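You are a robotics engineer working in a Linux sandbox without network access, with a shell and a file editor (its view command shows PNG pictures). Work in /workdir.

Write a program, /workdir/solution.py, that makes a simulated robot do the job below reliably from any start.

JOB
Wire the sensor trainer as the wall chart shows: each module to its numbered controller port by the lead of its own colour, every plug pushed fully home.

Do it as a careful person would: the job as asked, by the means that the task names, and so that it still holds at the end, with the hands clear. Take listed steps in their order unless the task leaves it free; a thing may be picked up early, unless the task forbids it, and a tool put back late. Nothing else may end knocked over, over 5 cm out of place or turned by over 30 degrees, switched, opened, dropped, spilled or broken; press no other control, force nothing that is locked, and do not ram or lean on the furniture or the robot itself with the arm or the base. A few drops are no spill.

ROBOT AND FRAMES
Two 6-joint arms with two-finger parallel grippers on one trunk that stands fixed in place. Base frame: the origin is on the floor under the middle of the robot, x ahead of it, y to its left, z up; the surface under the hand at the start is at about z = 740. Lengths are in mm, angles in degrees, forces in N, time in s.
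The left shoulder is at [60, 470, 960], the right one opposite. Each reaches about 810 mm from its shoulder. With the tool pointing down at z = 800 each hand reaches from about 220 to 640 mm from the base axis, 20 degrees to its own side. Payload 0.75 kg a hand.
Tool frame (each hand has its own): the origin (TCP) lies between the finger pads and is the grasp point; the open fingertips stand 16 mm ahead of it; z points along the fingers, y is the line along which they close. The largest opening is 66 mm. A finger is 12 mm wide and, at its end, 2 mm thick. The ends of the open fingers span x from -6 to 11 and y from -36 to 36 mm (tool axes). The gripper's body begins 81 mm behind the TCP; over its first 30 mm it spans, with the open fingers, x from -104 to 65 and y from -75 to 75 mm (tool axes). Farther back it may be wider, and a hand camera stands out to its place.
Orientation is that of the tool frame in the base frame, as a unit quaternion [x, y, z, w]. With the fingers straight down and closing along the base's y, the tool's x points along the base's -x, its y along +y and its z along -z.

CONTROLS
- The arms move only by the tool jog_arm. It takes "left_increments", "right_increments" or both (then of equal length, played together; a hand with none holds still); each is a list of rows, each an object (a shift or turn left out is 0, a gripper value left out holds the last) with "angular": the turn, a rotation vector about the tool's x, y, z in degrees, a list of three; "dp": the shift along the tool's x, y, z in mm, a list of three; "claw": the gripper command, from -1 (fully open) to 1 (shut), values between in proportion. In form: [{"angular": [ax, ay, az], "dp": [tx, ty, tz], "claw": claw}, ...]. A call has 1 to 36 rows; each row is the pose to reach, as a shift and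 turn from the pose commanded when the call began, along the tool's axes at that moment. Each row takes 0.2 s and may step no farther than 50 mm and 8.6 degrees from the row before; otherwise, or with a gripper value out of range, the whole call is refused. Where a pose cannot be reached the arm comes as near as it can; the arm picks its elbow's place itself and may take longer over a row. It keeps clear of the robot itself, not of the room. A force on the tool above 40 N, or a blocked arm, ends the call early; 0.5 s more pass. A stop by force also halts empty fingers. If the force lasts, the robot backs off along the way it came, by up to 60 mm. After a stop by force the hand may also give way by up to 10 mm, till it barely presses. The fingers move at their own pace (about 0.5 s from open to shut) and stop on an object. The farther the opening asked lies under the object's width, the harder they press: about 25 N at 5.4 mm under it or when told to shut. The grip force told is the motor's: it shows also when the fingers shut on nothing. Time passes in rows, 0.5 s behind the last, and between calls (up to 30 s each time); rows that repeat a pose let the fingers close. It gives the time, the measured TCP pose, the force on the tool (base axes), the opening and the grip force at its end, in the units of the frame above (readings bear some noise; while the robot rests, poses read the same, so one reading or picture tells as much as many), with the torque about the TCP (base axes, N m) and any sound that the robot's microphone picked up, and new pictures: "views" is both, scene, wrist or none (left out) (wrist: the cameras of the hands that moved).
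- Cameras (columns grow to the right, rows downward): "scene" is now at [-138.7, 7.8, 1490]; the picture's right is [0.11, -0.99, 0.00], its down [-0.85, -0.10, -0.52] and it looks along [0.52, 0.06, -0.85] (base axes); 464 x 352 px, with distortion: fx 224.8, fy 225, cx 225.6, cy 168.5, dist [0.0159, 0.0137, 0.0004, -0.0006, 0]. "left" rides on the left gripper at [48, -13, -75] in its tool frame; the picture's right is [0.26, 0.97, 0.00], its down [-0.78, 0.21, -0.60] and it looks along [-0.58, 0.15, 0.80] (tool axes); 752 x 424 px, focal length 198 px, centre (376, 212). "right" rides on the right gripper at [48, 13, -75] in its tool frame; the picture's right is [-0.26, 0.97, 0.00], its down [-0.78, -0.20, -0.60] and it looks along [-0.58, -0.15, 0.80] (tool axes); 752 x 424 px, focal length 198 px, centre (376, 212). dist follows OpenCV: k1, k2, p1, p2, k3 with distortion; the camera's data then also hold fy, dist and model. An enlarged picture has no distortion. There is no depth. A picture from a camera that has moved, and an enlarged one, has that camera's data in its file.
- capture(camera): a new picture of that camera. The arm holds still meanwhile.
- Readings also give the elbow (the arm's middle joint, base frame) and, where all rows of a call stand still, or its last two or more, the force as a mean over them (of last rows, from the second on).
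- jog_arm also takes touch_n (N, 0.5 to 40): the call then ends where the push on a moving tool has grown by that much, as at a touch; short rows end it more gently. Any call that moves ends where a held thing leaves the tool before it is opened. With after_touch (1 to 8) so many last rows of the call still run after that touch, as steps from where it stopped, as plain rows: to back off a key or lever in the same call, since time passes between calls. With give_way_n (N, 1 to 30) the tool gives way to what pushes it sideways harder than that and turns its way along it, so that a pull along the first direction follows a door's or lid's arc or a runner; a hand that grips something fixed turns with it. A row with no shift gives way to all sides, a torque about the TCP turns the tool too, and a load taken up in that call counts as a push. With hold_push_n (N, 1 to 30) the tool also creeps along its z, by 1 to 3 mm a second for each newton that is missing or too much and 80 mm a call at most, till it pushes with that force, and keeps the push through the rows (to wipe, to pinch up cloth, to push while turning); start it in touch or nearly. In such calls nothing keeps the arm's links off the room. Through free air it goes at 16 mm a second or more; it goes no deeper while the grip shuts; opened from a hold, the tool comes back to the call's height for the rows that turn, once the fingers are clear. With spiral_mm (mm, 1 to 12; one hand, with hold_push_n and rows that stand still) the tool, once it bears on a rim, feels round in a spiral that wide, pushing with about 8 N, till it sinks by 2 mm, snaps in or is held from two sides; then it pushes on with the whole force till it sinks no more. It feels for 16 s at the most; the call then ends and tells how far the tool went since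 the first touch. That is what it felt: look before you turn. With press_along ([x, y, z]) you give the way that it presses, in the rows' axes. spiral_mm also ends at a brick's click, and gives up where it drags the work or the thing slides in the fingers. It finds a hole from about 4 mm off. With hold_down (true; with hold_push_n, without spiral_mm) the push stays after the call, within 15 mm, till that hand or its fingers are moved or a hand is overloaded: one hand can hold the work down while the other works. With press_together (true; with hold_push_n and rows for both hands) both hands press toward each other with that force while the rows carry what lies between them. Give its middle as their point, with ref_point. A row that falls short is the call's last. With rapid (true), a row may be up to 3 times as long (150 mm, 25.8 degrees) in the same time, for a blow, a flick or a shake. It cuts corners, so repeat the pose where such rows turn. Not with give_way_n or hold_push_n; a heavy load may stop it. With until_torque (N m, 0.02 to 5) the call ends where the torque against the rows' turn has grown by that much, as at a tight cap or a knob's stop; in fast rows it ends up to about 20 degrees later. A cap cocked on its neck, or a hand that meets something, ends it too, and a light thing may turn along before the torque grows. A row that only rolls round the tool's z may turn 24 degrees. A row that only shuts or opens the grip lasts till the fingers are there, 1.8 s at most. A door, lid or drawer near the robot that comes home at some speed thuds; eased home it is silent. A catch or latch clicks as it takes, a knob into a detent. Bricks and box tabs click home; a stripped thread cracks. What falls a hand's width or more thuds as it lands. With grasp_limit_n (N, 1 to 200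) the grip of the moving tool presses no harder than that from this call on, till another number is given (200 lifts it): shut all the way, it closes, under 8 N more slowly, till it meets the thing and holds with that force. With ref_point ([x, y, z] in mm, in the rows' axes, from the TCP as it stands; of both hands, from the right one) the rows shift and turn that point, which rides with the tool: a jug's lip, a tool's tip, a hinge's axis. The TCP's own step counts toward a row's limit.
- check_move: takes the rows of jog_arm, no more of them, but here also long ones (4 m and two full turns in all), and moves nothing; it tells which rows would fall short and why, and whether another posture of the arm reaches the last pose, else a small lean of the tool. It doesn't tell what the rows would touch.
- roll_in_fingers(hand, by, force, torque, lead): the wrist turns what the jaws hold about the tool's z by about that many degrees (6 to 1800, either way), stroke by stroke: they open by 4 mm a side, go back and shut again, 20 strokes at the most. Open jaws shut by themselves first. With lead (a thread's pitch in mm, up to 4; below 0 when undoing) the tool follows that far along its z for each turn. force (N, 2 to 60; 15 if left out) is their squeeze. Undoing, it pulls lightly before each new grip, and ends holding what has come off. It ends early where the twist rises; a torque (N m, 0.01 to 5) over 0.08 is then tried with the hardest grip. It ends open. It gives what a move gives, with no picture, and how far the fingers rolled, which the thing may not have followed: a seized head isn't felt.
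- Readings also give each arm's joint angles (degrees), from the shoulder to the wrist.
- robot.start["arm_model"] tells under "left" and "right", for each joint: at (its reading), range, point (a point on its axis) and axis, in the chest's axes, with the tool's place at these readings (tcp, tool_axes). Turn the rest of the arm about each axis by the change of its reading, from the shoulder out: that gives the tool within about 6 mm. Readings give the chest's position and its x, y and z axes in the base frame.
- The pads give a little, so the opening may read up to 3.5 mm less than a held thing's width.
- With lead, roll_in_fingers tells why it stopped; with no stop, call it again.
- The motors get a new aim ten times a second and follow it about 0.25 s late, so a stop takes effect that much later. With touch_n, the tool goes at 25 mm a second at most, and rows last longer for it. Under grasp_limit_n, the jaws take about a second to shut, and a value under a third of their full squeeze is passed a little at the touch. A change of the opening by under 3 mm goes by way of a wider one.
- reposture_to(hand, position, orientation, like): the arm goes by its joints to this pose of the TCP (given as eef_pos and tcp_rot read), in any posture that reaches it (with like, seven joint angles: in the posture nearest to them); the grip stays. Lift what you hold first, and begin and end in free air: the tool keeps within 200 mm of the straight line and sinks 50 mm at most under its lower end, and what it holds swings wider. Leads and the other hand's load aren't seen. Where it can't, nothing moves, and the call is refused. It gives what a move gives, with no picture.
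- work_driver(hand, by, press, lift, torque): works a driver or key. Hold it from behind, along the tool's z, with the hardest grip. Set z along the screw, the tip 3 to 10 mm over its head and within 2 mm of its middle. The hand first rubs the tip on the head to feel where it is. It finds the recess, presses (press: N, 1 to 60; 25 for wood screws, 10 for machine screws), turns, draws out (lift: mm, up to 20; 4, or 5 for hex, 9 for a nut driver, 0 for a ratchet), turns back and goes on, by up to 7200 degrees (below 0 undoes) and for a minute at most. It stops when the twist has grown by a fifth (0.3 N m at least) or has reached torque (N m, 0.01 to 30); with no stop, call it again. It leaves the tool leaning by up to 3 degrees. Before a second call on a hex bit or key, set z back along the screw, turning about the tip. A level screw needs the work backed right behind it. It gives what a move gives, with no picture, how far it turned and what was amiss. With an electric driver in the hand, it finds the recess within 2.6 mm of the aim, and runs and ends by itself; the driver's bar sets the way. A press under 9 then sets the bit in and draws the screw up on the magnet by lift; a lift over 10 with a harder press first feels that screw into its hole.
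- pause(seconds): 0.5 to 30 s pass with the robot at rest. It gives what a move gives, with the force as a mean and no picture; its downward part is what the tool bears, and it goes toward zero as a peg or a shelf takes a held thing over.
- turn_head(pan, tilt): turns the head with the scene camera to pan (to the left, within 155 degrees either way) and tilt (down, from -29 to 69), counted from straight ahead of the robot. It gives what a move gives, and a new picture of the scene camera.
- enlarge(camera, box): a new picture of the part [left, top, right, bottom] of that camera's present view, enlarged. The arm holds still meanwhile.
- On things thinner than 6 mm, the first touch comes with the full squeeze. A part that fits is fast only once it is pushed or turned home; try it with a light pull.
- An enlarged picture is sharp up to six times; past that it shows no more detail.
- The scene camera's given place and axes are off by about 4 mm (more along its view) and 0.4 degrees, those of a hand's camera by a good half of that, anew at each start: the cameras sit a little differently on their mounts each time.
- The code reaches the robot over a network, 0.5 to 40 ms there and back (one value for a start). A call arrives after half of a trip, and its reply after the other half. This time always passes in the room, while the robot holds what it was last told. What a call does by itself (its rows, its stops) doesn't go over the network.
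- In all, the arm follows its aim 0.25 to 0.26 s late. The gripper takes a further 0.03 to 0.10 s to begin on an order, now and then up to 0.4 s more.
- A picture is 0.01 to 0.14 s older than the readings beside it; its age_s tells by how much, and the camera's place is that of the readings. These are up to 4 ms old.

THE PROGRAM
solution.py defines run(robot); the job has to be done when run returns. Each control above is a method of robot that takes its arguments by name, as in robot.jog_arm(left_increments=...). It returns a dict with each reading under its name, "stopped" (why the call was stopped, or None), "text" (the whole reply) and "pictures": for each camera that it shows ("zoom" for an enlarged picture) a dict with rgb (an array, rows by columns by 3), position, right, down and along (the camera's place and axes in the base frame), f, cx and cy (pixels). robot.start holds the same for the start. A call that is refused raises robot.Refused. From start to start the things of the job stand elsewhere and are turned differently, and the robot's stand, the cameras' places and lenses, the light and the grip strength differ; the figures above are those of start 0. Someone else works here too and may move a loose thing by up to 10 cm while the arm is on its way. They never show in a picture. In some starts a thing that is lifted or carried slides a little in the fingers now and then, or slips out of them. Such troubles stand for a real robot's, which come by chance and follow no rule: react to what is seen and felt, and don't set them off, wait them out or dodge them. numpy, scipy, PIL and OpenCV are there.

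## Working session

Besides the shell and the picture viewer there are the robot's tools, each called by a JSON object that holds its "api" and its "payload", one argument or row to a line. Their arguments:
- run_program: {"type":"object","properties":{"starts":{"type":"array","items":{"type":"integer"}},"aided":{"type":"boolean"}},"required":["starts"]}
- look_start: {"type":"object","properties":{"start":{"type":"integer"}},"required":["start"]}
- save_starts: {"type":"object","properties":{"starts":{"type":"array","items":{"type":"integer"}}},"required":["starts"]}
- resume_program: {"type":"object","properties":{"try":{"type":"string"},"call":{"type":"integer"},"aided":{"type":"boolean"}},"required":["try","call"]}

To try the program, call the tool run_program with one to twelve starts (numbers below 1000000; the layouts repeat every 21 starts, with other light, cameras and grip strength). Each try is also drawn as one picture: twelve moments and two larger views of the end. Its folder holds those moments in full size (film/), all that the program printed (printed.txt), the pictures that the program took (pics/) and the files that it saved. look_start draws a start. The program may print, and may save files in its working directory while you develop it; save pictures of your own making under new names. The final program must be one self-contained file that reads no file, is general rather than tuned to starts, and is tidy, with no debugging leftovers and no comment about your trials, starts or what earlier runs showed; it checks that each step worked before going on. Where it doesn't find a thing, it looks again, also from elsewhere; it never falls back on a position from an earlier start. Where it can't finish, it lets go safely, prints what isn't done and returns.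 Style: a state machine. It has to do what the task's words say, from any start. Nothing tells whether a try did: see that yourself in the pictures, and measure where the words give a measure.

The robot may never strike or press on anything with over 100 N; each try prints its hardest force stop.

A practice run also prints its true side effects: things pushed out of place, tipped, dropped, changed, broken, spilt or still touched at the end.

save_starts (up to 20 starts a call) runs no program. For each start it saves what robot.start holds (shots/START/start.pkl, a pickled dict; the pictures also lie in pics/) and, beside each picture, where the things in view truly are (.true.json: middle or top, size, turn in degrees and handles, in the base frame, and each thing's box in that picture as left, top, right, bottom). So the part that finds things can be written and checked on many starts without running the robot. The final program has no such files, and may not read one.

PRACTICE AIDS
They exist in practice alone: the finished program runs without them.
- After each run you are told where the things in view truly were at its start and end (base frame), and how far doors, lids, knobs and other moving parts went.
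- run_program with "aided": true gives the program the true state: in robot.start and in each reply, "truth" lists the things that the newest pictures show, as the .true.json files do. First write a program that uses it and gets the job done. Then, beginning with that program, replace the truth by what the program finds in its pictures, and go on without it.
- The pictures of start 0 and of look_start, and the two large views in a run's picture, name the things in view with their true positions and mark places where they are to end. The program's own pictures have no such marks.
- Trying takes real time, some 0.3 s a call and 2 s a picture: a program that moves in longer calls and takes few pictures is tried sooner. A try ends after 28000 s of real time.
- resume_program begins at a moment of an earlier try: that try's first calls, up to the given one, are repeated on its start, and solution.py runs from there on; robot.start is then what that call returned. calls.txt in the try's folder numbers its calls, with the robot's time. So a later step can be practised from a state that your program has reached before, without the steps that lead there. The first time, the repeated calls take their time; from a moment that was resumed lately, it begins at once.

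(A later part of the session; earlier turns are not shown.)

```bash
cd /workdir && cat sol/6_machine.py
```

```text
# ---------------------------------------------------------------- the job

# Of the tool: the fingers' corners that come nearest to the mat and to the socket wall, and its bulk.
HEEL, TOE = np.array([8.8, 0, 16]), np.array([-5.0, 0, 16])
BULK = np.r_[grid((-104, 65), (-75, 75), -81).reshape(-1, 3), grid((-5, 9), (-13, 13), 16).reshape(-1, 3)]
AROUND_PLUG = grid((-34, 44), (-13, 13), (-8, 8))

OPEN_GAP, LOOSE_GAP = 22.0, 18.0
STANDOFF, CARRY_Z = 13.0, 60.0
PUSHES = (8, 13, 18)
TRIES = 6


def grasp_of(tilt):
    """The tool's pose in the frame of a lying plug that it takes."""
    rot = tool_rotation(tilt)
    return Pose(np.array([-6.5, 0, -PLUG_RADIUS]) - rot.apply(HEEL), rot)


def fits(tool):
    """Whether the hand keeps off the room's wall and off the modules."""
    x, _, z = tool.apply(BULK).T
    return x.max() < WALL_X - 11 and ((x < -1.5) | (z > TOP_Z + 30)).all()


@dataclass
class Socket:
    colour: str
    name: str
    y: float
    wired: bool = False
    tries: int = 0

    @property
    def hole(self):
        return np.array([0, self.y, SOCKET_Z])


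def entering(hole, depth, roll=0.0):
    """The pose of a plug whose tip is this deep in a hole."""
    return Pose(hole + (depth - PLUG_TIP) * INWARD, turn(roll * INWARD))


@dataclass
class Task:
    """One plug on its way to one socket."""
    socket: Socket
    plug: Pose
    arm: Arm
    tilt: float
    roll: float
    direct: bool = True
    held: Pose = None
    hole: np.ndarray = None
    misses: int = 0

    def tool_for(self, plug):
        """The tool's pose that brings the held plug to this place and direction, with the task's roll."""
        rot = tool_rotation(self.tilt, self.roll)
        rot = Rotation.align_vectors([plug.axis], [rot.apply(self.held.axis)])[0] * rot
        return Pose(plug.pos - rot.apply(self.held.pos), rot)

    @property
    def tip(self):
        return (self.arm.pose * self.held).apply(PLUG_TIP * INWARD)


class State(Enum):
    STUDY, CHOOSE, APPROACH, GRASP, CARRY, AIM, ENTER, PUSH, LAY_DOWN, RELEASE, REPORT, DONE = range(12)


class Job:
    """The state machine: each state is the method of its name, which returns the next state."""

    def __init__(self, robot):
        self.robot = robot
        self.arms = [Arm(robot, side) for side in ("left", "right")]
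        self.head = self.trainer = self.wall = self.task = None
        self.sockets, self.plugs = [], []

    def run(self):
        state = State.STUDY
        while state is not State.DONE:
            print(self.robot.n, state.name, self.robot.clock, *((self.task.socket.colour, self.task.socket.name) if self.task else ()))  # DBG
            state = getattr(self, state.name.lower())()

    # ---- looking with the head

    def enlarge(self, frame, points):
        """An enlarged view of these points of a frame, placed in that frame."""
        picture = self.robot.enlarge(camera="scene", box=self.head.box(frame.apply(points)))["pictures"]["zoom"]
        return View.of(picture).moved(frame.inv())

    def search(self):
        """Turns the head till the trainer is in view; gives its rough frame each time that it is."""
        base = Pose(np.zeros(3), Rotation.identity())
        for pan, tilt in ((5, 45), (-15, 48), (25, 48), (5, 38)):
            self.head = View.of(self.robot.turn_head(pan=pan, tilt=tilt)["pictures"]["scene"])
            frame = find_trainer(self.enlarge(base, grid((380, 700), (-560, 700), MAT_HEIGHT)))
            if frame is not None:
                yield frame

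    def set_trainer(self, frame):
        self.trainer = frame
        for arm in self.arms:
            arm.trainer = frame

    def view_mat(self):
        """Both halves of the mat, as views placed by the socket wall; None if that isn't where it was."""
        views = []
        for ys in ((-25, 385), (-385, 25)):
            view = self.enlarge(self.trainer, grid((-270, 30), ys, 0))
            values = self.wall.locate(view, np.array([0, np.mean(ys), 0]), np.array([0.2, 0.2, 2, 6, 6, 0.5]))
            if values is None:
                return None
            views.append(view.moved(correction(values, np.array([0, np.mean(ys), 0]))))
        return views

    def survey(self):
        for arm in self.arms:
            arm.park()
        views = self.view_mat()
        if views is None:
            for frame in self.search():
                self.set_trainer(frame)
                views = self.view_mat()
                if views is not None:
                    break
        return views

    # ---- states

    def study(self):
        """Finds the trainer, reads the chart and the modules, and measures the hand cameras' mounts."""
        for arm in self.arms:
            arm.park()
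            arm.mount = max((fit_mount(view, arm.mirror) for view in (arm.camera, arm.look().moved(arm.pose.inv()))),
                            key=lambda fit: fit[1])[0]
            print('mount', arm.mount)  # DBG
        for frame in self.search():
            views = [self.enlarge(frame, grid((-20, 70), (y - 135, y + 135), 40)) for y in (245, 0, -245)]
            motion = fit_to_holes(views)
            if motion is None:
                continue
            self.set_trainer(frame * motion.inv())
            views = [view.moved(motion) for view in views]
            ports = read_chart(self.enlarge(self.trainer, grid(WALL_X, (-300, 300), (60, 390))), views)
            modules = read_modules(views)
            if ports and modules:
                self.wall = Wall(views)
                pickle.dump(([(v.rgb, v.pos, v.axes, v.focal, v.centre) for v in views], self.trainer.pos, self.trainer.rot.as_quat()), open('wall.pkl', 'wb'))  # DBG
                for colour in COLOURS:
                    self.sockets += [Socket(colour, "its module", modules[colour]),
                                     Socket(colour, f"port {PORT_Y.index(ports[colour]) + 1}", ports[colour])]
                return State.CHOOSE
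        return State.REPORT

    def choose(self):
        """Looks over the mat and the sockets, and picks the plug to go next."""
        self.task = None
        views = self.survey()
        if views is None:
            return State.REPORT
        SCORES.clear()  # DBG
        self.plugs = find_plugs(views[0], (-290, -18), (0, 380)) + find_plugs(views[1], (-290, -18), (-380, 0))
        print('  plugs', [(c, *np.round(p.pos[:2]).astype(int).tolist(), int(yaw_of(p)), s) for (c, p), s in zip(self.plugs, SCORES)])  # DBG
        print('  seats', [(s.y, *seat_of(views[s.y < 0], s)) for s in self.sockets if s.wired])  # DBG
        pairs = []
        for colour in COLOURS:
            sockets = [s for s in self.sockets if s.colour == colour and not s.wired and s.tries < TRIES]
            plugs = [pose for name, pose in self.plugs if name == colour][:len(sockets)]
            apart = np.reshape([(s.y - plug.pos[1]) ** 2 for s in sockets for plug in plugs], (len(sockets), len(plugs)))
            pairs += [(sockets[s], plugs[p]) for s, p in zip(*linear_sum_assignment(apart))]
        for socket, plug in sorted(pairs, key=lambda pair: self.hindrance(*pair)):
            self.task = self.plan(socket, plug)
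            if self.task is not None:
                socket.tries += 1
                print('  task', socket, plug.pos, self.task.arm.side, self.task.tilt, self.task.roll, self.task.direct)  # DBG
                return State.APPROACH
        return State.REPORT

    def hindrance(self, socket, plug):
        """How much this plug's lead, once it hangs from this socket, is in the way of the waiting plugs."""
        others = np.array([pose.pos[1] for _, pose in self.plugs if pose is not plug])
        lead = socket.y + 0.1 * (plug.pos[1] - socket.y)
        crossed = (others - socket.y) * (others - plug.pos[1]) < 0
        return np.exp(-((others - lead) / 22) ** 2).sum() + 0.1 * crossed.sum() + 0.5 * socket.tries

    def plan(self, socket, plug):
        """The easiest way to take this plug to this socket; failing that, to lay it where there is one."""
        ways = []
        for arm, tilt in itertools.product(self.arms, (4, 11, 18, 22, 27)):
            grasp = grasp_of(tilt)
            taking = arm.strain(plug * grasp) + ((tilt - 21) / 5) ** 2
            if taking > 40 or not fits(plug * grasp):
                continue
            ways.append((taking + 40, Task(socket, plug, arm, tilt, 0, direct=False)))
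            for roll in (0, -10, -20, -30):
                seated = entering(socket.hole, PIN_LENGTH, roll * arm.mirror) * grasp
                if fits(seated):
                    strain = taking + arm.strain(seated) + (roll / 10) ** 2
                    ways.append((strain, Task(socket, plug, arm, tilt, roll * arm.mirror)))
        return min(ways, key=lambda way: way[0])[1] if ways else None

    def approach(self):
        """Hovers over the plug, and measures the hand's place and the plug's."""
        task, arm = self.task, self.task.arm
        above = (task.plug * grasp_of(task.tilt)).shifted(task.plug.rot.apply((-14, 0, 46)))
        if not arm.settle(above.shifted(60 * UP), above, heading=-10 * UP, gap=OPEN_GAP):
            return State.RELEASE
        if not arm.locate(self.wall):
            if not (arm.move(above.shifted(70 * UP)) and arm.locate(self.wall)):
                return State.RELEASE
        if np.linalg.norm(arm.pose.pos - above.pos) > 6:
            arm.settle(above, heading=-10 * UP)
            arm.locate(self.wall)
        return State.GRASP if self.see_plug((0.1, 1, 5, 4, 4, 2)) else State.RELEASE

    def see_plug(self, spread):
        """Measures the lying plug anew. False if it isn't where it was."""
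        task = self.task
        view = task.arm.look(task.plug.apply(AROUND_PLUG))
        plug, share = fit_plug(view, task.socket.colour, task.plug, np.array(spread))
        print('   plug %.2f' % share, plug.pos, plug.axis, 'moved', plug.pos - task.plug.pos); draw(self.robot.n, view, plug)  # DBG
        task.plug = Pose(plug.pos, turn(yaw_of(plug) * UP))
        return share > 0.4

    def grasp(self):
        """Takes the plug's body between the fingertips and lifts it."""
        task, arm = self.task, self.task.arm
        grasp = task.plug * grasp_of(task.tilt)
        if not arm.settle(grasp, heading=task.plug.rot.apply((8, 0, -27)), free=False):
            return State.RELEASE
        if not self.see_plug((0.1, 1, 3, 3, 3, 2)):
            return State.RELEASE
        off = task.plug.inv().apply(arm.pose.apply(HEEL)) - grasp_of(task.tilt).apply(HEEL)
        print('   heel off', off)  # DBG
        if abs(off[0]) > 3 or abs(off[1]) > 4 or off[2] > 3:
            return State.RELEASE
        arm.grip(0)
        task.held = arm.pose.inv() * task.plug
        task.held.pos[1] = 0
        if not (arm.move(arm.pose.shifted(28 * UP), step=15) and self.see_hold()):
            return State.LAY_DOWN
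        return State.CARRY if task.direct else State.LAY_DOWN

    def see_hold(self):
        """Measures how the plug lies in the fingers, and keeps that view. False if it isn't there."""
        task, arm = self.task, self.task.arm
        if not 8.5 < arm.gap < 13:
            return False
        self.view = arm.look((arm.pose * task.held).apply(AROUND_PLUG))
        plug, share = fit_plug(self.view.moved(arm.pose.inv()), task.socket.colour, task.held,
                               np.array([1, 8, 1, 3, 1, 3]))
        print('   held %.2f' % share, plug.pos, 'tilt %.1f' % np.degrees(np.arctan2(plug.axis[2], -plug.axis[0])), 'yaw %.1f' % np.degrees(plug.axis[1]), 'tip', plug.apply((27, 0, 0)), 'toe', plug.inv().apply(TOE)); draw(self.robot.n, self.view, arm.pose * plug)  # DBG
        if share > 0.35:
            task.held = plug
        return share > 0.35

    def carry(self):
        """Brings the plug over the other leads to the front of its socket."""
        task, arm = self.task, self.task.arm
        task.hole = task.socket.hole
        seated = task.tool_for(entering(task.hole, PIN_LENGTH))
        if not fits(seated) or arm.strain(seated) > 40:
            return State.LAY_DOWN
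        front = task.tool_for(entering(task.hole, -STANDOFF - 2))
        rise = (CARRY_Z - SOCKET_Z) * UP
        lifted = arm.pose.shifted((CARRY_Z - task.tip[2]) * UP)
        arrived = arm.settle(lifted, front.shifted(rise - 14 * INWARD), front, heading=10 * INWARD)
        return State.AIM if arrived else State.LAY_DOWN

    def aim(self):
        """Measures the pin against the hole in one picture, and brings it to the hole's mouth."""
        task, arm = self.task, self.task.arm
        arm.locate(self.wall)
        for _ in range(3):
            front = task.tool_for(entering(task.hole, -STANDOFF))
            if np.abs(arm.pose.pos - front.pos).max() > 3:
                arm.settle(front, heading=10 * INWARD)
            if not self.see_hold() or not fits(task.tool_for(entering(task.hole, PIN_LENGTH))):
                return State.LAY_DOWN
            hole = find_hole(self.view, task.socket.hole, 3)
            print('   hole', None if hole is None else hole - task.socket.hole, 'tip', task.tip - task.socket.hole)  # DBG
            if hole is not None:
                task.hole = hole
                break
        for _ in range(4):
            arm.settle(task.tool_for(entering(task.hole, -3)), heading=10 * INWARD)
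            print('   tip', task.tip - task.hole)  # DBG
            if np.linalg.norm((task.tip - task.hole)[1:]) < 0.8:
                break
        self.see_hold()  # DBG
        return State.ENTER

    def enter(self):
        """Slides the pin in; if it meets the wall instead, backs off to aim anew."""
        task, arm = self.task, self.task.arm
        arm.heard = ""
        arm.move(task.tool_for(entering(task.hole, 9)), step=3)
        print('   tip', task.tip - task.hole)  # DBG
        if task.tip[0] > 3.5:
            return State.PUSH
        self.see_hold()  # DBG
        task.misses += 1
        arm.move(arm.pose.shifted(-(STANDOFF + 2) * INWARD), step=8)
        return State.AIM if task.misses < 4 else State.LAY_DOWN

    def push(self):
        """Pushes harder and harder till the plug snaps home."""
        task, arm = self.task, self.task.arm
        seated = arm.pose.shifted((PIN_LENGTH - task.tip[0]) * INWARD)
        for force in PUSHES:
            pressed = arm.press(seated, force * INWARD, task.held.apply(PLUG_TIP * INWARD))
            print('   push', force, 'tip', task.tip - task.hole)  # DBG
            if "snap" in arm.heard or not pressed:
                break
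        task.socket.wired = "snap" in arm.heard
        arm.relax()
        self.see_hold()  # DBG
        if task.socket.wired:
            return State.RELEASE
        task.misses += 1
        arm.move(arm.pose.shifted(-(task.tip[0] + STANDOFF + 4) * INWARD), step=6)
        return State.AIM if task.misses < 4 else State.LAY_DOWN

    def lay_down(self):
        """Lays the plug on a free spot of the mat before its socket, pointing at the wall."""
        task, arm = self.task, self.task.arm
        if arm.gap < 2:
            return State.RELEASE
        others = np.array([pose.pos[1] for _, pose in self.plugs if np.linalg.norm(pose.pos - task.plug.pos) > 15])

        def tool_at(y):
            return lying(-85, y, 0) * grasp_of(task.tilt)

        spot = tool_at(min(np.arange(-340, 341, 10), key=lambda y: abs(y - task.socket.y) / 40 + arm.strain(tool_at(y))
                           + 5 * np.exp(-((others - y) / 22) ** 2).sum()))
        height = CARRY_Z + 12
        arm.move(arm.pose.shifted((height - arm.pose.pos[2]) * UP), spot.shifted((height - spot.pos[2]) * UP))
        arm.settle(spot.shifted(2 * UP), heading=-25 * UP, free=False)
        return State.RELEASE

    def release(self):
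        """Opens the fingers a little and draws them up and away."""
        arm = self.task.arm
        if arm.gap < LOOSE_GAP - 2:
            arm.grip(LOOSE_GAP)
        clear = arm.pose.shifted(arm.pose.rot.apply((0, 0, -35)))
        arm.move(clear, clear.shifted((-40, 0, 70)), step=25)
        return State.CHOOSE

    def report(self):
        """With the hands clear, tells what isn't done."""
        for arm in self.arms:
            arm.park()
        if not self.sockets:
            print("Not done: the trainer or its chart could not be made out, so nothing is wired.")
        for socket in self.sockets:
            if not socket.wired:
                print(f"Not done: the {socket.colour} lead is not home in {socket.name}.")
        return State.DONE


def seat_of(view, socket):
    plug, share = fit_plug(view, socket.colour, entering(socket.hole, PIN_LENGTH - 1), np.array([.1, .3, .3, 4, .3, .2]))
    return round(float(plug.pos[0] + PLUG_TIP), 1), round(float(share), 2)


def run(robot):
    robot = Tap(robot)  # DBG
    Job(robot).run()
```

```bash
cd /workdir && ls runs runs/013_start0 | head -150 | tr '\n' ' '; echo; wc runs/013_start0/printed.txt; head -150 runs/013_start0/printed.txt | cut -c1-220
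```

```text
runs: 002_start1 003_start0 004_start0 005_start0 006_start0 007_start0 008_start0 009_start0 010_start0 011_start0 012_start12 012_start3 012_start5 012_start8 013_start0  runs/013_start0: calls.txt d017.jpg d019.jpg d026.jpg d028.jpg d037.jpg d039.jpg d042.jpg d046.jpg d049.jpg d051.jpg d055.jpg d060.jpg d066.jpg d070.jpg d072.jpg d076.jpg d084.jpg d086.jpg d089.jpg d092.jpg d096.jpg d100.jpg d108.jpg d110.jpg d113.jpg d123.jpg d125.jpg d128.jpg d131.jpg d136.jpg d138.jpg d142.jpg d145.jpg d149.jpg d157.jpg d159.jpg d162.jpg d165.jpg d170.jpg d174.jpg d182.jpg d184.jpg d187.jpg d190.jpg d192.jpg d196.jpg d208.jpg d210.jpg d213.jpg d216.jpg d218.jpg d220.jpg d224.jpg d234.jpg d236.jpg d239.jpg d242.jpg d243.jpg d244.jpg d246.jpg d248.jpg d252.jpg d262.jpg d264.jpg d267.jpg d270.jpg d274.jpg d276.jpg d280.jpg d290.jpg d292.jpg d295.jpg d298.jpg d299.jpg d300.jpg d302.jpg d304.jpg d308.jpg d318.jpg d320.jpg d323.jpg d333.jpg d335.jpg d338.jpg d342.jpg d344.jpg d348.jpg d356.jpg d358.jpg d361.jpg d365.jpg d368.jpg d372.jpg d380.jpg d382.jpg d393.jpg d395.jpg d398.jpg d401.jpg d402.jpg d403.jpg d408.jpg d410.jpg d414.jpg d424.jpg d426.jpg d429.jpg d432.jpg d436.jpg d438.jpg d442.jpg d452.jpg d454.jpg d457.jpg d467.jpg d469.jpg d472.jpg d476.jpg d481.jpg d486.jpg d494.jpg d496.jpg d499.jpg d502.jpg d505.jpg d507.jpg d511.jpg d525.jpg d527.jpg d530.jpg d533.jpg 
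  1375  20306 114089 runs/013_start0/printed.txt
0 STUDY 0
mount [ 2.81 -0.86 -4.76]
mount [ 0.08 -0.91  4.48]
holes 12 [ 0.08 -0.01  0.29 -5.54 -1.52  6.19] 0.19108429435269159
chart ['red', 'yellow', 'blue', 'green', 'white', 'orange'] [2 3 4 1 6 5] [0.98 0.97 0.98 0.99 0.97 0.97] [0.53 0.61 0.11 0.35 0.67 0.71]
10 CHOOSE 5.6
   locate 18 18 18 med 0.09 [-0.02 -0.   -0.05 -0.18  0.09  0.38]
   locate 20 20 20 med 0.05 [ 0.01  0.03 -0.02  0.12 -0.01 -0.  ]
  plugs [('blue', -70, 33, 0, 1.25), ('blue', -70, 85, 0, 1.24), ('yellow', -70, 321, 0, 1.24), ('yellow', -70, 269, 0, 1.23), ('red', -70, 203, 0, 1.23), ('red', -70, 151, 0, 1.22), ('orange', -70, -203, 0, 1.24), ('ora
  seats []
  task Socket(colour='blue', name='port 4', y=-18, wired=False, tries=1) [-69.88  32.95   6.  ] right 22 0 True
12 APPROACH 5.6 blue port 4
   13 settle right [-89.36  31.77  64.32] err [-1.14 -1.18  0.19] [-0.17 -0.02 -0.05] F [ 0.2 -0.2  1.8] gap 22.1 [-0.07  0.39 -0.75  0.17  0.17 -0.23]
   locate 8 9 9 med 0.12 [ 3.46  2.43 -3.49 -3.59 -8.76 -6.58]
   fix right [ 3.46  2.43 -3.49] [-3.59 -8.76 -6.58]
   15 settle right [-89.33  32.66  60.66] err [-1.11 -0.29 -3.48] [-0.32  0.53  0.09] F [ -7.3 -12.5   1.5] gap 22.1 [ 0.   -0.6   0.66 -0.34 -0.56  0.34]
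   locate 10 10 10 med 0.13 [ 0.01 -0.3   0.29 -0.68 -0.26 -1.21]
   fix right [ 3.48  2.14 -3.19] [-4.26 -9.02 -7.79]
   plug 0.92 [-70.18  32.91   5.12] [1.   0.   0.04] moved [-0.3  -0.04 -0.88]
17 GRASP 16.5 blue port 4
   18 settle right [-71.44  37.51  29.05] err [ 3.08  4.63 11.8 ] [ 1.15 -0.74  0.23] F [-1.4 -2.1  2.4] gap 22.1 [ 0.05  0.    1.19 -0.24 -0.13  0.5 ]
   plug 0.88 [-71.51  33.2    5.15] [1.   0.   0.03] moved [-1.32  0.29  0.03]
   heel off [ 4.99  4.32 11.32]
19 RELEASE 18.8 blue port 4
   20 move right [-124.56   36.82  133.35] err [0.05 0.39 2.44] [ 0.21 -0.51  0.17] F [ 6.8 13.3 -0.7] gap 22.1
20 CHOOSE 20.6 blue port 4
   locate 18 18 18 med 0.09 [-0.02  0.01 -0.05 -0.22  0.07  0.39]
   locate 20 20 20 med 0.05 [ 0.01  0.03 -0.02  0.1  -0.03 -0.01]
  plugs [('blue', -70, 33, 0, 1.25), ('yellow', -70, 321, 0, 1.25), ('blue', -70, 85, 0, 1.24), ('yellow', -70, 269, 0, 1.23), ('red', -70, 203, 0, 1.23), ('red', -70, 151, 0, 1.22), ('orange', -70, -203, 0, 1.24), ('ora
  seats []
  task Socket(colour='white', name='port 6', y=-90, wired=False, tries=1) [ -67.97 -269.02    6.  ] right 22 0 True
23 APPROACH 22.7 white port 6
   24 settle right [ -85.62 -269.59   64.93] err [ 0.68 -0.57  0.8 ] [ 0.21 -0.22 -0.01] F [1.1 1.  2.7] gap 22.1 [ 0.17  0.16 -0.14  0.04  0.33  0.04]
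   locate 3 5 5 med 0.04 [ 0.07 -1.48 -2.15  0.04 -1.76  2.91]
   fix right [ 3.63  0.6  -5.3 ] [ -4.22 -10.79  -4.88]
   plug 0.93 [ -71.58 -268.57    7.42] [1.   0.   0.01] moved [-3.61  0.44  1.42]
26 GRASP 27.6 white port 6
   27 settle right [ -74.21 -266.72   20.95] err [1.7  1.86 1.4 ] [ 0.01 -0.29  0.13] F [-4.7 -2.5  2.9] gap 22.1 [-0.14 -0.02  0.36  0.12 -0.1  -0.05]
   plug 0.92 [ -72.1  -267.45    6.81] [1. 0. 0.] moved [-0.52  1.13 -0.61]
   heel off [3.27 0.84 1.96]
28 RELEASE 29.8 white port 6
   29 move right [-126.11 -265.43  124.75] err [0.41 1.32 1.44] [-0.18 -0.33 -0.15] F [ 5.7  3.3 -3.4] gap 22.1
29 CHOOSE 31.6 white port 6
   locate 18 18 18 med 0.09 [-0.01  0.01 -0.04 -0.19  0.07  0.37]
   locate 20 20 20 med 0.05 [ 0.02  0.04 -0.01  0.09 -0.01  0.01]
  plugs [('blue', -70, 33, 0, 1.25), ('yellow', -70, 321, 0, 1.24), ('blue', -70, 85, 0, 1.24), ('yellow', -70, 269, 0, 1.23), ('red', -70, 203, 0, 1.23), ('red', -70, 151, 0, 1.22), ('orange', -70, -203, 0, 1.24), ('ora
  seats []
  task Socket(colour='red', name='port 2', y=54, wired=False, tries=1) [-69.79 151.1    6.  ] left 22 0 True
32 APPROACH 33.4 red port 2
   33 settle left [-88.89 151.07  64.39] err [-0.76 -0.02  0.25] [ 0.22 -0.02 -0.21] F [ 0.2 -0.5  3. ] gap 21.9 [-0.11  0.06 -0.06  0.13 -0.13  0.07]
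   locate 10 9 9 med 0.05 [-2.17  0.51  0.28 -2.48 -7.82 -5.26]
   fix left [-2.17  0.51  0.28] [-2.48 -7.82 -5.26]
   35 settle left [-87.26 151.5   64.44] err [0.87 0.4  0.31] [-0.07  0.   -0.03] F [ 1.  -0.7  1.8] gap 21.9 [ 0.14  0.02  0.04 -0.11  0.07  0.22]
   locate 12 12 12 med 0.07 [-0.02 -0.01 -0.09 -0.07 -0.02 -0.44]
   fix left [-2.19  0.5   0.18] [-2.54 -7.84 -5.69]
   plug 0.88 [-70.87 151.14   6.38] [ 1.   -0.    0.02] moved [-1.08  0.04  0.38]
37 GRASP 40.8 red port 2
   38 settle left [-75.54 149.89  19.3 ] err [-0.34 -1.25  0.79] [-0.34  0.11  0.03] F [-5.2  5.1  3. ] gap 21.9 [-0.02  0.09  0.05 -0.44  0.09  0.21]
   plug 0.83 [-71.8  150.75   6.59] [ 1. -0. -0.] moved [-0.92 -0.39  0.21]
   heel off [-0.18 -0.56  1.2 ]
   41 move left [-74.55 149.34  48.3 ] err [ 0.09 -0.64  0.8 ] [-0.13  0.    0.09] F [ 0.9 -0.7 -3.8] gap 10.8
   held 0.71 [ 1.89  0.24 11.4 ] tilt 24.9 yaw 0.4 tip [-22.61   0.43  22.76] toe [ 8.18 -0.32 -1.27]
42 CARRY 45.4 red port 2
   43 settle left [-46.93  53.61  39.97] err [-1.84 -0.18  0.84] [-0.06  0.07  0.12] F [-7.6  8.9  0.4] gap 10.8 [-0.14  0.31 -0.44 -0.02  0.03 -0.29]
43 AIM 48.1 red port 2
   locate 14 14 14 med 0.11 [-0.01 -0.3  -0.45 -0.52 -0.23 -0.49]
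   fix left [-2.19  0.21 -0.27] [-3.06 -8.07 -6.18]
   45 settle left [-43.15  53.33  38.48] err [-0.06 -0.46 -0.65] [-0.35  0.26  0.42] F [-8.5  8.8  1.8] gap 10.8 [ 0.06 -0.14  0.24 -0.38 -0.06 -0.23]
   held 0.75 [ 1.72  0.34 11.64] tilt 24.4 yaw 0.6 tip [-22.86   0.62  22.81] toe [ 7.92 -0.47 -1.17]
   hole [ 0.   -0.01  0.05] tip [-13.72   0.07  -0.16]
   47 settle left [-32.84  54.4   40.99] err [0.41 0.71 1.63] [-0.04  0.12 -0.27] F [-7.2 10.8  1.1] gap 10.8 [ 0.14  0.29 -0.22 -0.26  0.05  0.51]
   tip [-2.61  0.56  1.56]
   48 settle left [-33.55  53.21  39.68] err [-0.3  -0.48  0.32] [ 0.13 -0.35  0.01] F [-9.8  9.7  1.4] gap 10.8 [-0.16  0.04 -0.12  0.48  0.08 -0.38]
   tip [-3.23 -0.45  0.51]
   held 0.72 [ 1.53  0.39 12.05] tilt 24.1 yaw 0.5 tip [-23.11   0.64  23.08] toe [ 7.58 -0.51 -0.91]
49 ENTER 53.5 red port 2
   50 move left [-29.58  51.16  36.58] err [-8.05 -2.47 -3.09] [0.16 0.65 0.37] F [-16.2  15.5   3.8] gap 10.8
   tip [ 0.81 -2.24 -3.44]
   held 0.71 [ 0.41  0.87 14.01] tilt 15.5 yaw 1.1 tip [-25.61   1.38  21.2 ] toe [ 5.72 -0.99 -0.44]
   52 move left [-45.9   49.06  35.78] err [-0.28 -1.91 -1.23] [-0.14  0.16  0.05] F [  9.  -12.4  -3. ] gap 10.8
52 AIM 56.2 red port 2
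   locate 14 14 14 med 0.09 [-0.06 -0.08 -0.05  0.11 -0.25  0.5 ]
   fix left [-2.26  0.13 -0.33] [-2.95 -8.32 -5.69]
   54 settle left [-43.74  53.38  40.58] err [-0.38  0.18 -1.08] [0.09 0.03 0.  ] F [-10.4  10.7   1.1] gap 10.8 [-0.03 -0.06 -0.1   0.04  0.06 -0.06]
   held 0.64 [ 1.5   0.44 11.73] tilt 17.7 yaw 0.9 tip [-24.23   0.85  19.92] toe [ 7.48 -0.64 -2.07]
   hole [ 0.    0.63 -0.27] tip [-15.74   0.1    0.22]
   56 settle left [-31.73  53.63  39.68] err [ 0.41 -0.6   0.32] [-0.3  -0.17 -0.09] F [-10.6  10.7   1.4] gap 10.8 [ 0.02  0.2  -0.37 -0.04  0.53 -0.01]
   tip [-2.56 -0.71  0.41]
   57 settle left [-32.23  53.94  40.08] err [-0.09 -0.3   0.72] [-0.19 -0.06 -0.08] F [-9.9 11.7  2. ] gap 10.8 [ 0.    0.25 -0.37 -0.06  0.31  0.02]
   tip [-3.07 -0.38  0.75]
   58 settle left [-32.04  53.24  39.08] err [ 0.1  -1.   -0.28] [-0.09  0.05  0.05] F [-9.4 11.2  0.5] gap 10.8 [-0.03 -0.31  0.57 -0.11 -0.24  0.01]
   tip [-2.91 -0.99 -0.3 ]
   59 settle left [-31.92  54.54  38.79] err [ 0.22  0.3  -0.58] [-0.11  0.05  0.16] F [-9.7 10.5  2.4] gap 10.8 [ 0.06 -0.01 -0.09 -0.08  0.12 -0.12]
   tip [-2.79  0.36 -0.6 ]
   held 0.67 [ 0.35  0.81 14.  ] tilt 14.3 yaw 0.2 tip [-25.81   0.88  20.69] toe [ 5.68 -0.81 -0.63]
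60 ENTER 65.3 red port 2
   61 move left [-25.32  54.55  40.79] err [-4.19  0.71 -0.59] [0.43 0.67 0.6 ] F [-11.3  10.   -2.5] gap 10.8
   tip [ 4.64  1.13 -0.94]
61 PUSH 66.7 red port 2
   62 press left [  6.31  90.23 142.24] err [ 22.27  35.68 101.45] [-1.25 -3.41  3.6 ] F [11.  -9.8 -1.2] gap 10.8
   push 8 tip [ 36.93  38.43 102.27]
   63 press left [  9.04  92.69 144.44] err [ 25.    38.14 103.66] [-0.64 -4.35  3.34] F [-6.6  1.2 -5.3] gap 10.8
   push 13 tip [ 39.86  40.9  105.01]
   64 press left [ 10.56  93.87 145.24] err [ 26.52  39.32 104.46] [-0.28 -5.04  3.16] F [-15.6   1.6  -7.2] gap 10.8
   push 18 tip [ 41.52  42.07 106.19]
   held 0.66 [ 1.94  0.28 12.33] tilt 27.1 yaw -0.2 tip [-22.11   0.17  24.61] toe [ 7.85 -0.24 -0.12]
   67 move left [-45.62  95.87 144.14] err [ 0.14  0.81 -1.38] [ 0.33 -0.24  0.09] F [  9.7 -10.6  -0.5] gap 10.8
67 AIM 79.7 red port 2
   locate 26 26 26 med 0.12 [-0.13  0.13 -0.24 -0.52 -0.17  0.22]
   fix left [-2.38  0.27 -0.57] [-3.48 -8.49 -5.46]
   69 settle left [-43.95  54.01  39.2 ] err [-0.07 -0.33 -0.38] [-0.06 -0.11 -0.02] F [-7.7  9.9  1.7] gap 10.8 [-0.04 -0.01 -0.09  0.13  0.17 -0.16]
   held 0.72 [ 1.49  0.38 13.25] tilt 25.7 yaw -0.6 tip [-22.84   0.08  24.96] toe [ 7.05 -0.32  0.32]
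   hole [ 0.   -0.82  1.02] tip [-13.52   0.49  -0.28]
   71 settle left [-34.27  52.59  42.4 ] err [ 0.13 -0.17  0.79] [0.18 0.16 0.17] F [-8.7  8.7  0.5] gap 10.8 [-0.01 -0.25  0.7  -0.14 -0.7   0.15]
   tip [-2.91 -0.03  0.71]
   held 0.82 [ 1.8   0.38 12.68] tilt 26.8 yaw 0.0 tip [-22.31   0.4   24.83] toe [ 7.57 -0.39  0.07]
72 ENTER 84.0 red port 2
   73 move left [-24.17  52.17  41.2 ] err [-2.07 -0.64  0.05] [0.19 0.41 0.17] F [-8.2  7.4  3. ] gap 10.8
   tip [ 6.84 -0.51 -0.16]
73 PUSH 85.7 red port 2
   heard snap stopped None
   74 press left [-18.07  51.79  41.1 ] err [-1.06 -0.37 -0.1 ] [ 0.46 -0.37 -0.47] F [-9.1 -3.   1.9] gap 10.8
   push 8 tip [13.02 -1.04 -0.06]
   held 0.78 [ 1.75  0.43 12.81] tilt 26.1 yaw 0.3 tip [-22.49   0.58  24.7 ] toe [ 7.46 -0.48  0.07]
76 RELEASE 89.1 red port 2
   78 move left [-74.58  52.15 141.5 ] err [-0.81 -0.34 -0.93] [ 0.14 -0.11 -0.08] F [ 7.5 -9.8 -2.4] gap 17.7
78 CHOOSE 92.4 red port 2
   locate 17 17 17 med 0.09 [-0.02 -0.01 -0.04 -0.19  0.09  0.33]
   locate 20 20 20 med 0.05 [ 0.02  0.04 -0.    0.05  0.05  0.  ]
  plugs [('blue', -70, 33, 0, 1.25), ('yellow', -70, 321, 0, 1.24), ('blue', -70, 85, 0, 1.24), ('yellow', -70, 269, 0, 1.23), ('red', -70, 201, 36, 1.21), ('orange', -70, -203, 0, 1.24), ('orange', -70, -151, 0, 1.23), 
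  seats [(54, 13.0, 0.0)]
  task Socket(colour='blue', name='its module', y=170, wired=False, tries=1) [-69.74  85.13   6.  ] left 22 0 True
81 APPROACH 94.4 blue its module
   82 settle left [-87.47  85.32  63.84] err [ 0.61  0.19 -0.29] [ 0.04  0.1  -0.12] F [ 1.4 -1.4  1.7] gap 21.9 [ 0.09 -0.09  0.14 -0.14 -0.05  0.31]
   locate 9 9 9 med 0.09 [ 0.17  0.28  0.51  0.27  0.13 -0.61]
   fix left [-2.21  0.53 -0.05] [-3.21 -8.35 -6.07]
   plug 0.90 [-70.72  84.91   6.01] [1.   0.   0.02] moved [-0.98 -0.22  0.01]
84 GRASP 100.1 blue its module
   85 settle left [-74.9   84.66  18.93] err [ 0.15 -0.25  0.79] [ 0.22 -0.34 -0.33] F [-7.1  5.9  4. ] gap 21.6 [-0.11  0.07 -0.07  0.47  0.02 -0.03]
   plug 0.80 [-71.17  84.54   5.76] [ 1.   -0.    0.02] moved [-0.45 -0.37 -0.25]
   heel off [-0.42  0.13  1.66]
   88 move left [-74.42  83.51  46.73] err [-0.2  -0.14 -0.3 ] [ 0.36  0.24 -0.05] F [ 2.8 -4.1 -4.4] gap 10.8
   held 0.74 [ 1.63  0.36 11.76] tilt 23.7 yaw 0.5 tip [-23.08   0.6   22.63] toe [ 7.78 -0.45 -1.2 ]
89 CARRY 104.7 blue its module
   90 settle left [-45.36 169.57  39.45] err [-0.12 -0.09  0.03] [0.23 0.12 0.13] F [-6.3  5.4  1. ] gap 10.8 [-0.07 -0.12  0.28 -0.03 -0.46 -0.01]
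90 AIM 107.3 blue its module
   locate 8 8 8 med 0.12 [ 0.01 -0.82  0.16  1.3   1.21  0.22]
   fix left [-2.2  -0.29  0.09] [-1.9  -7.15 -5.86]
   held 0.72 [ 0.62  0.66 13.83] tilt 21.1 yaw -0.2 tip [-24.56   0.57  23.56] toe [ 6.03 -0.64  0.  ]
   hole [0.   0.34 0.29] tip [-12.96   1.52   0.55]
```

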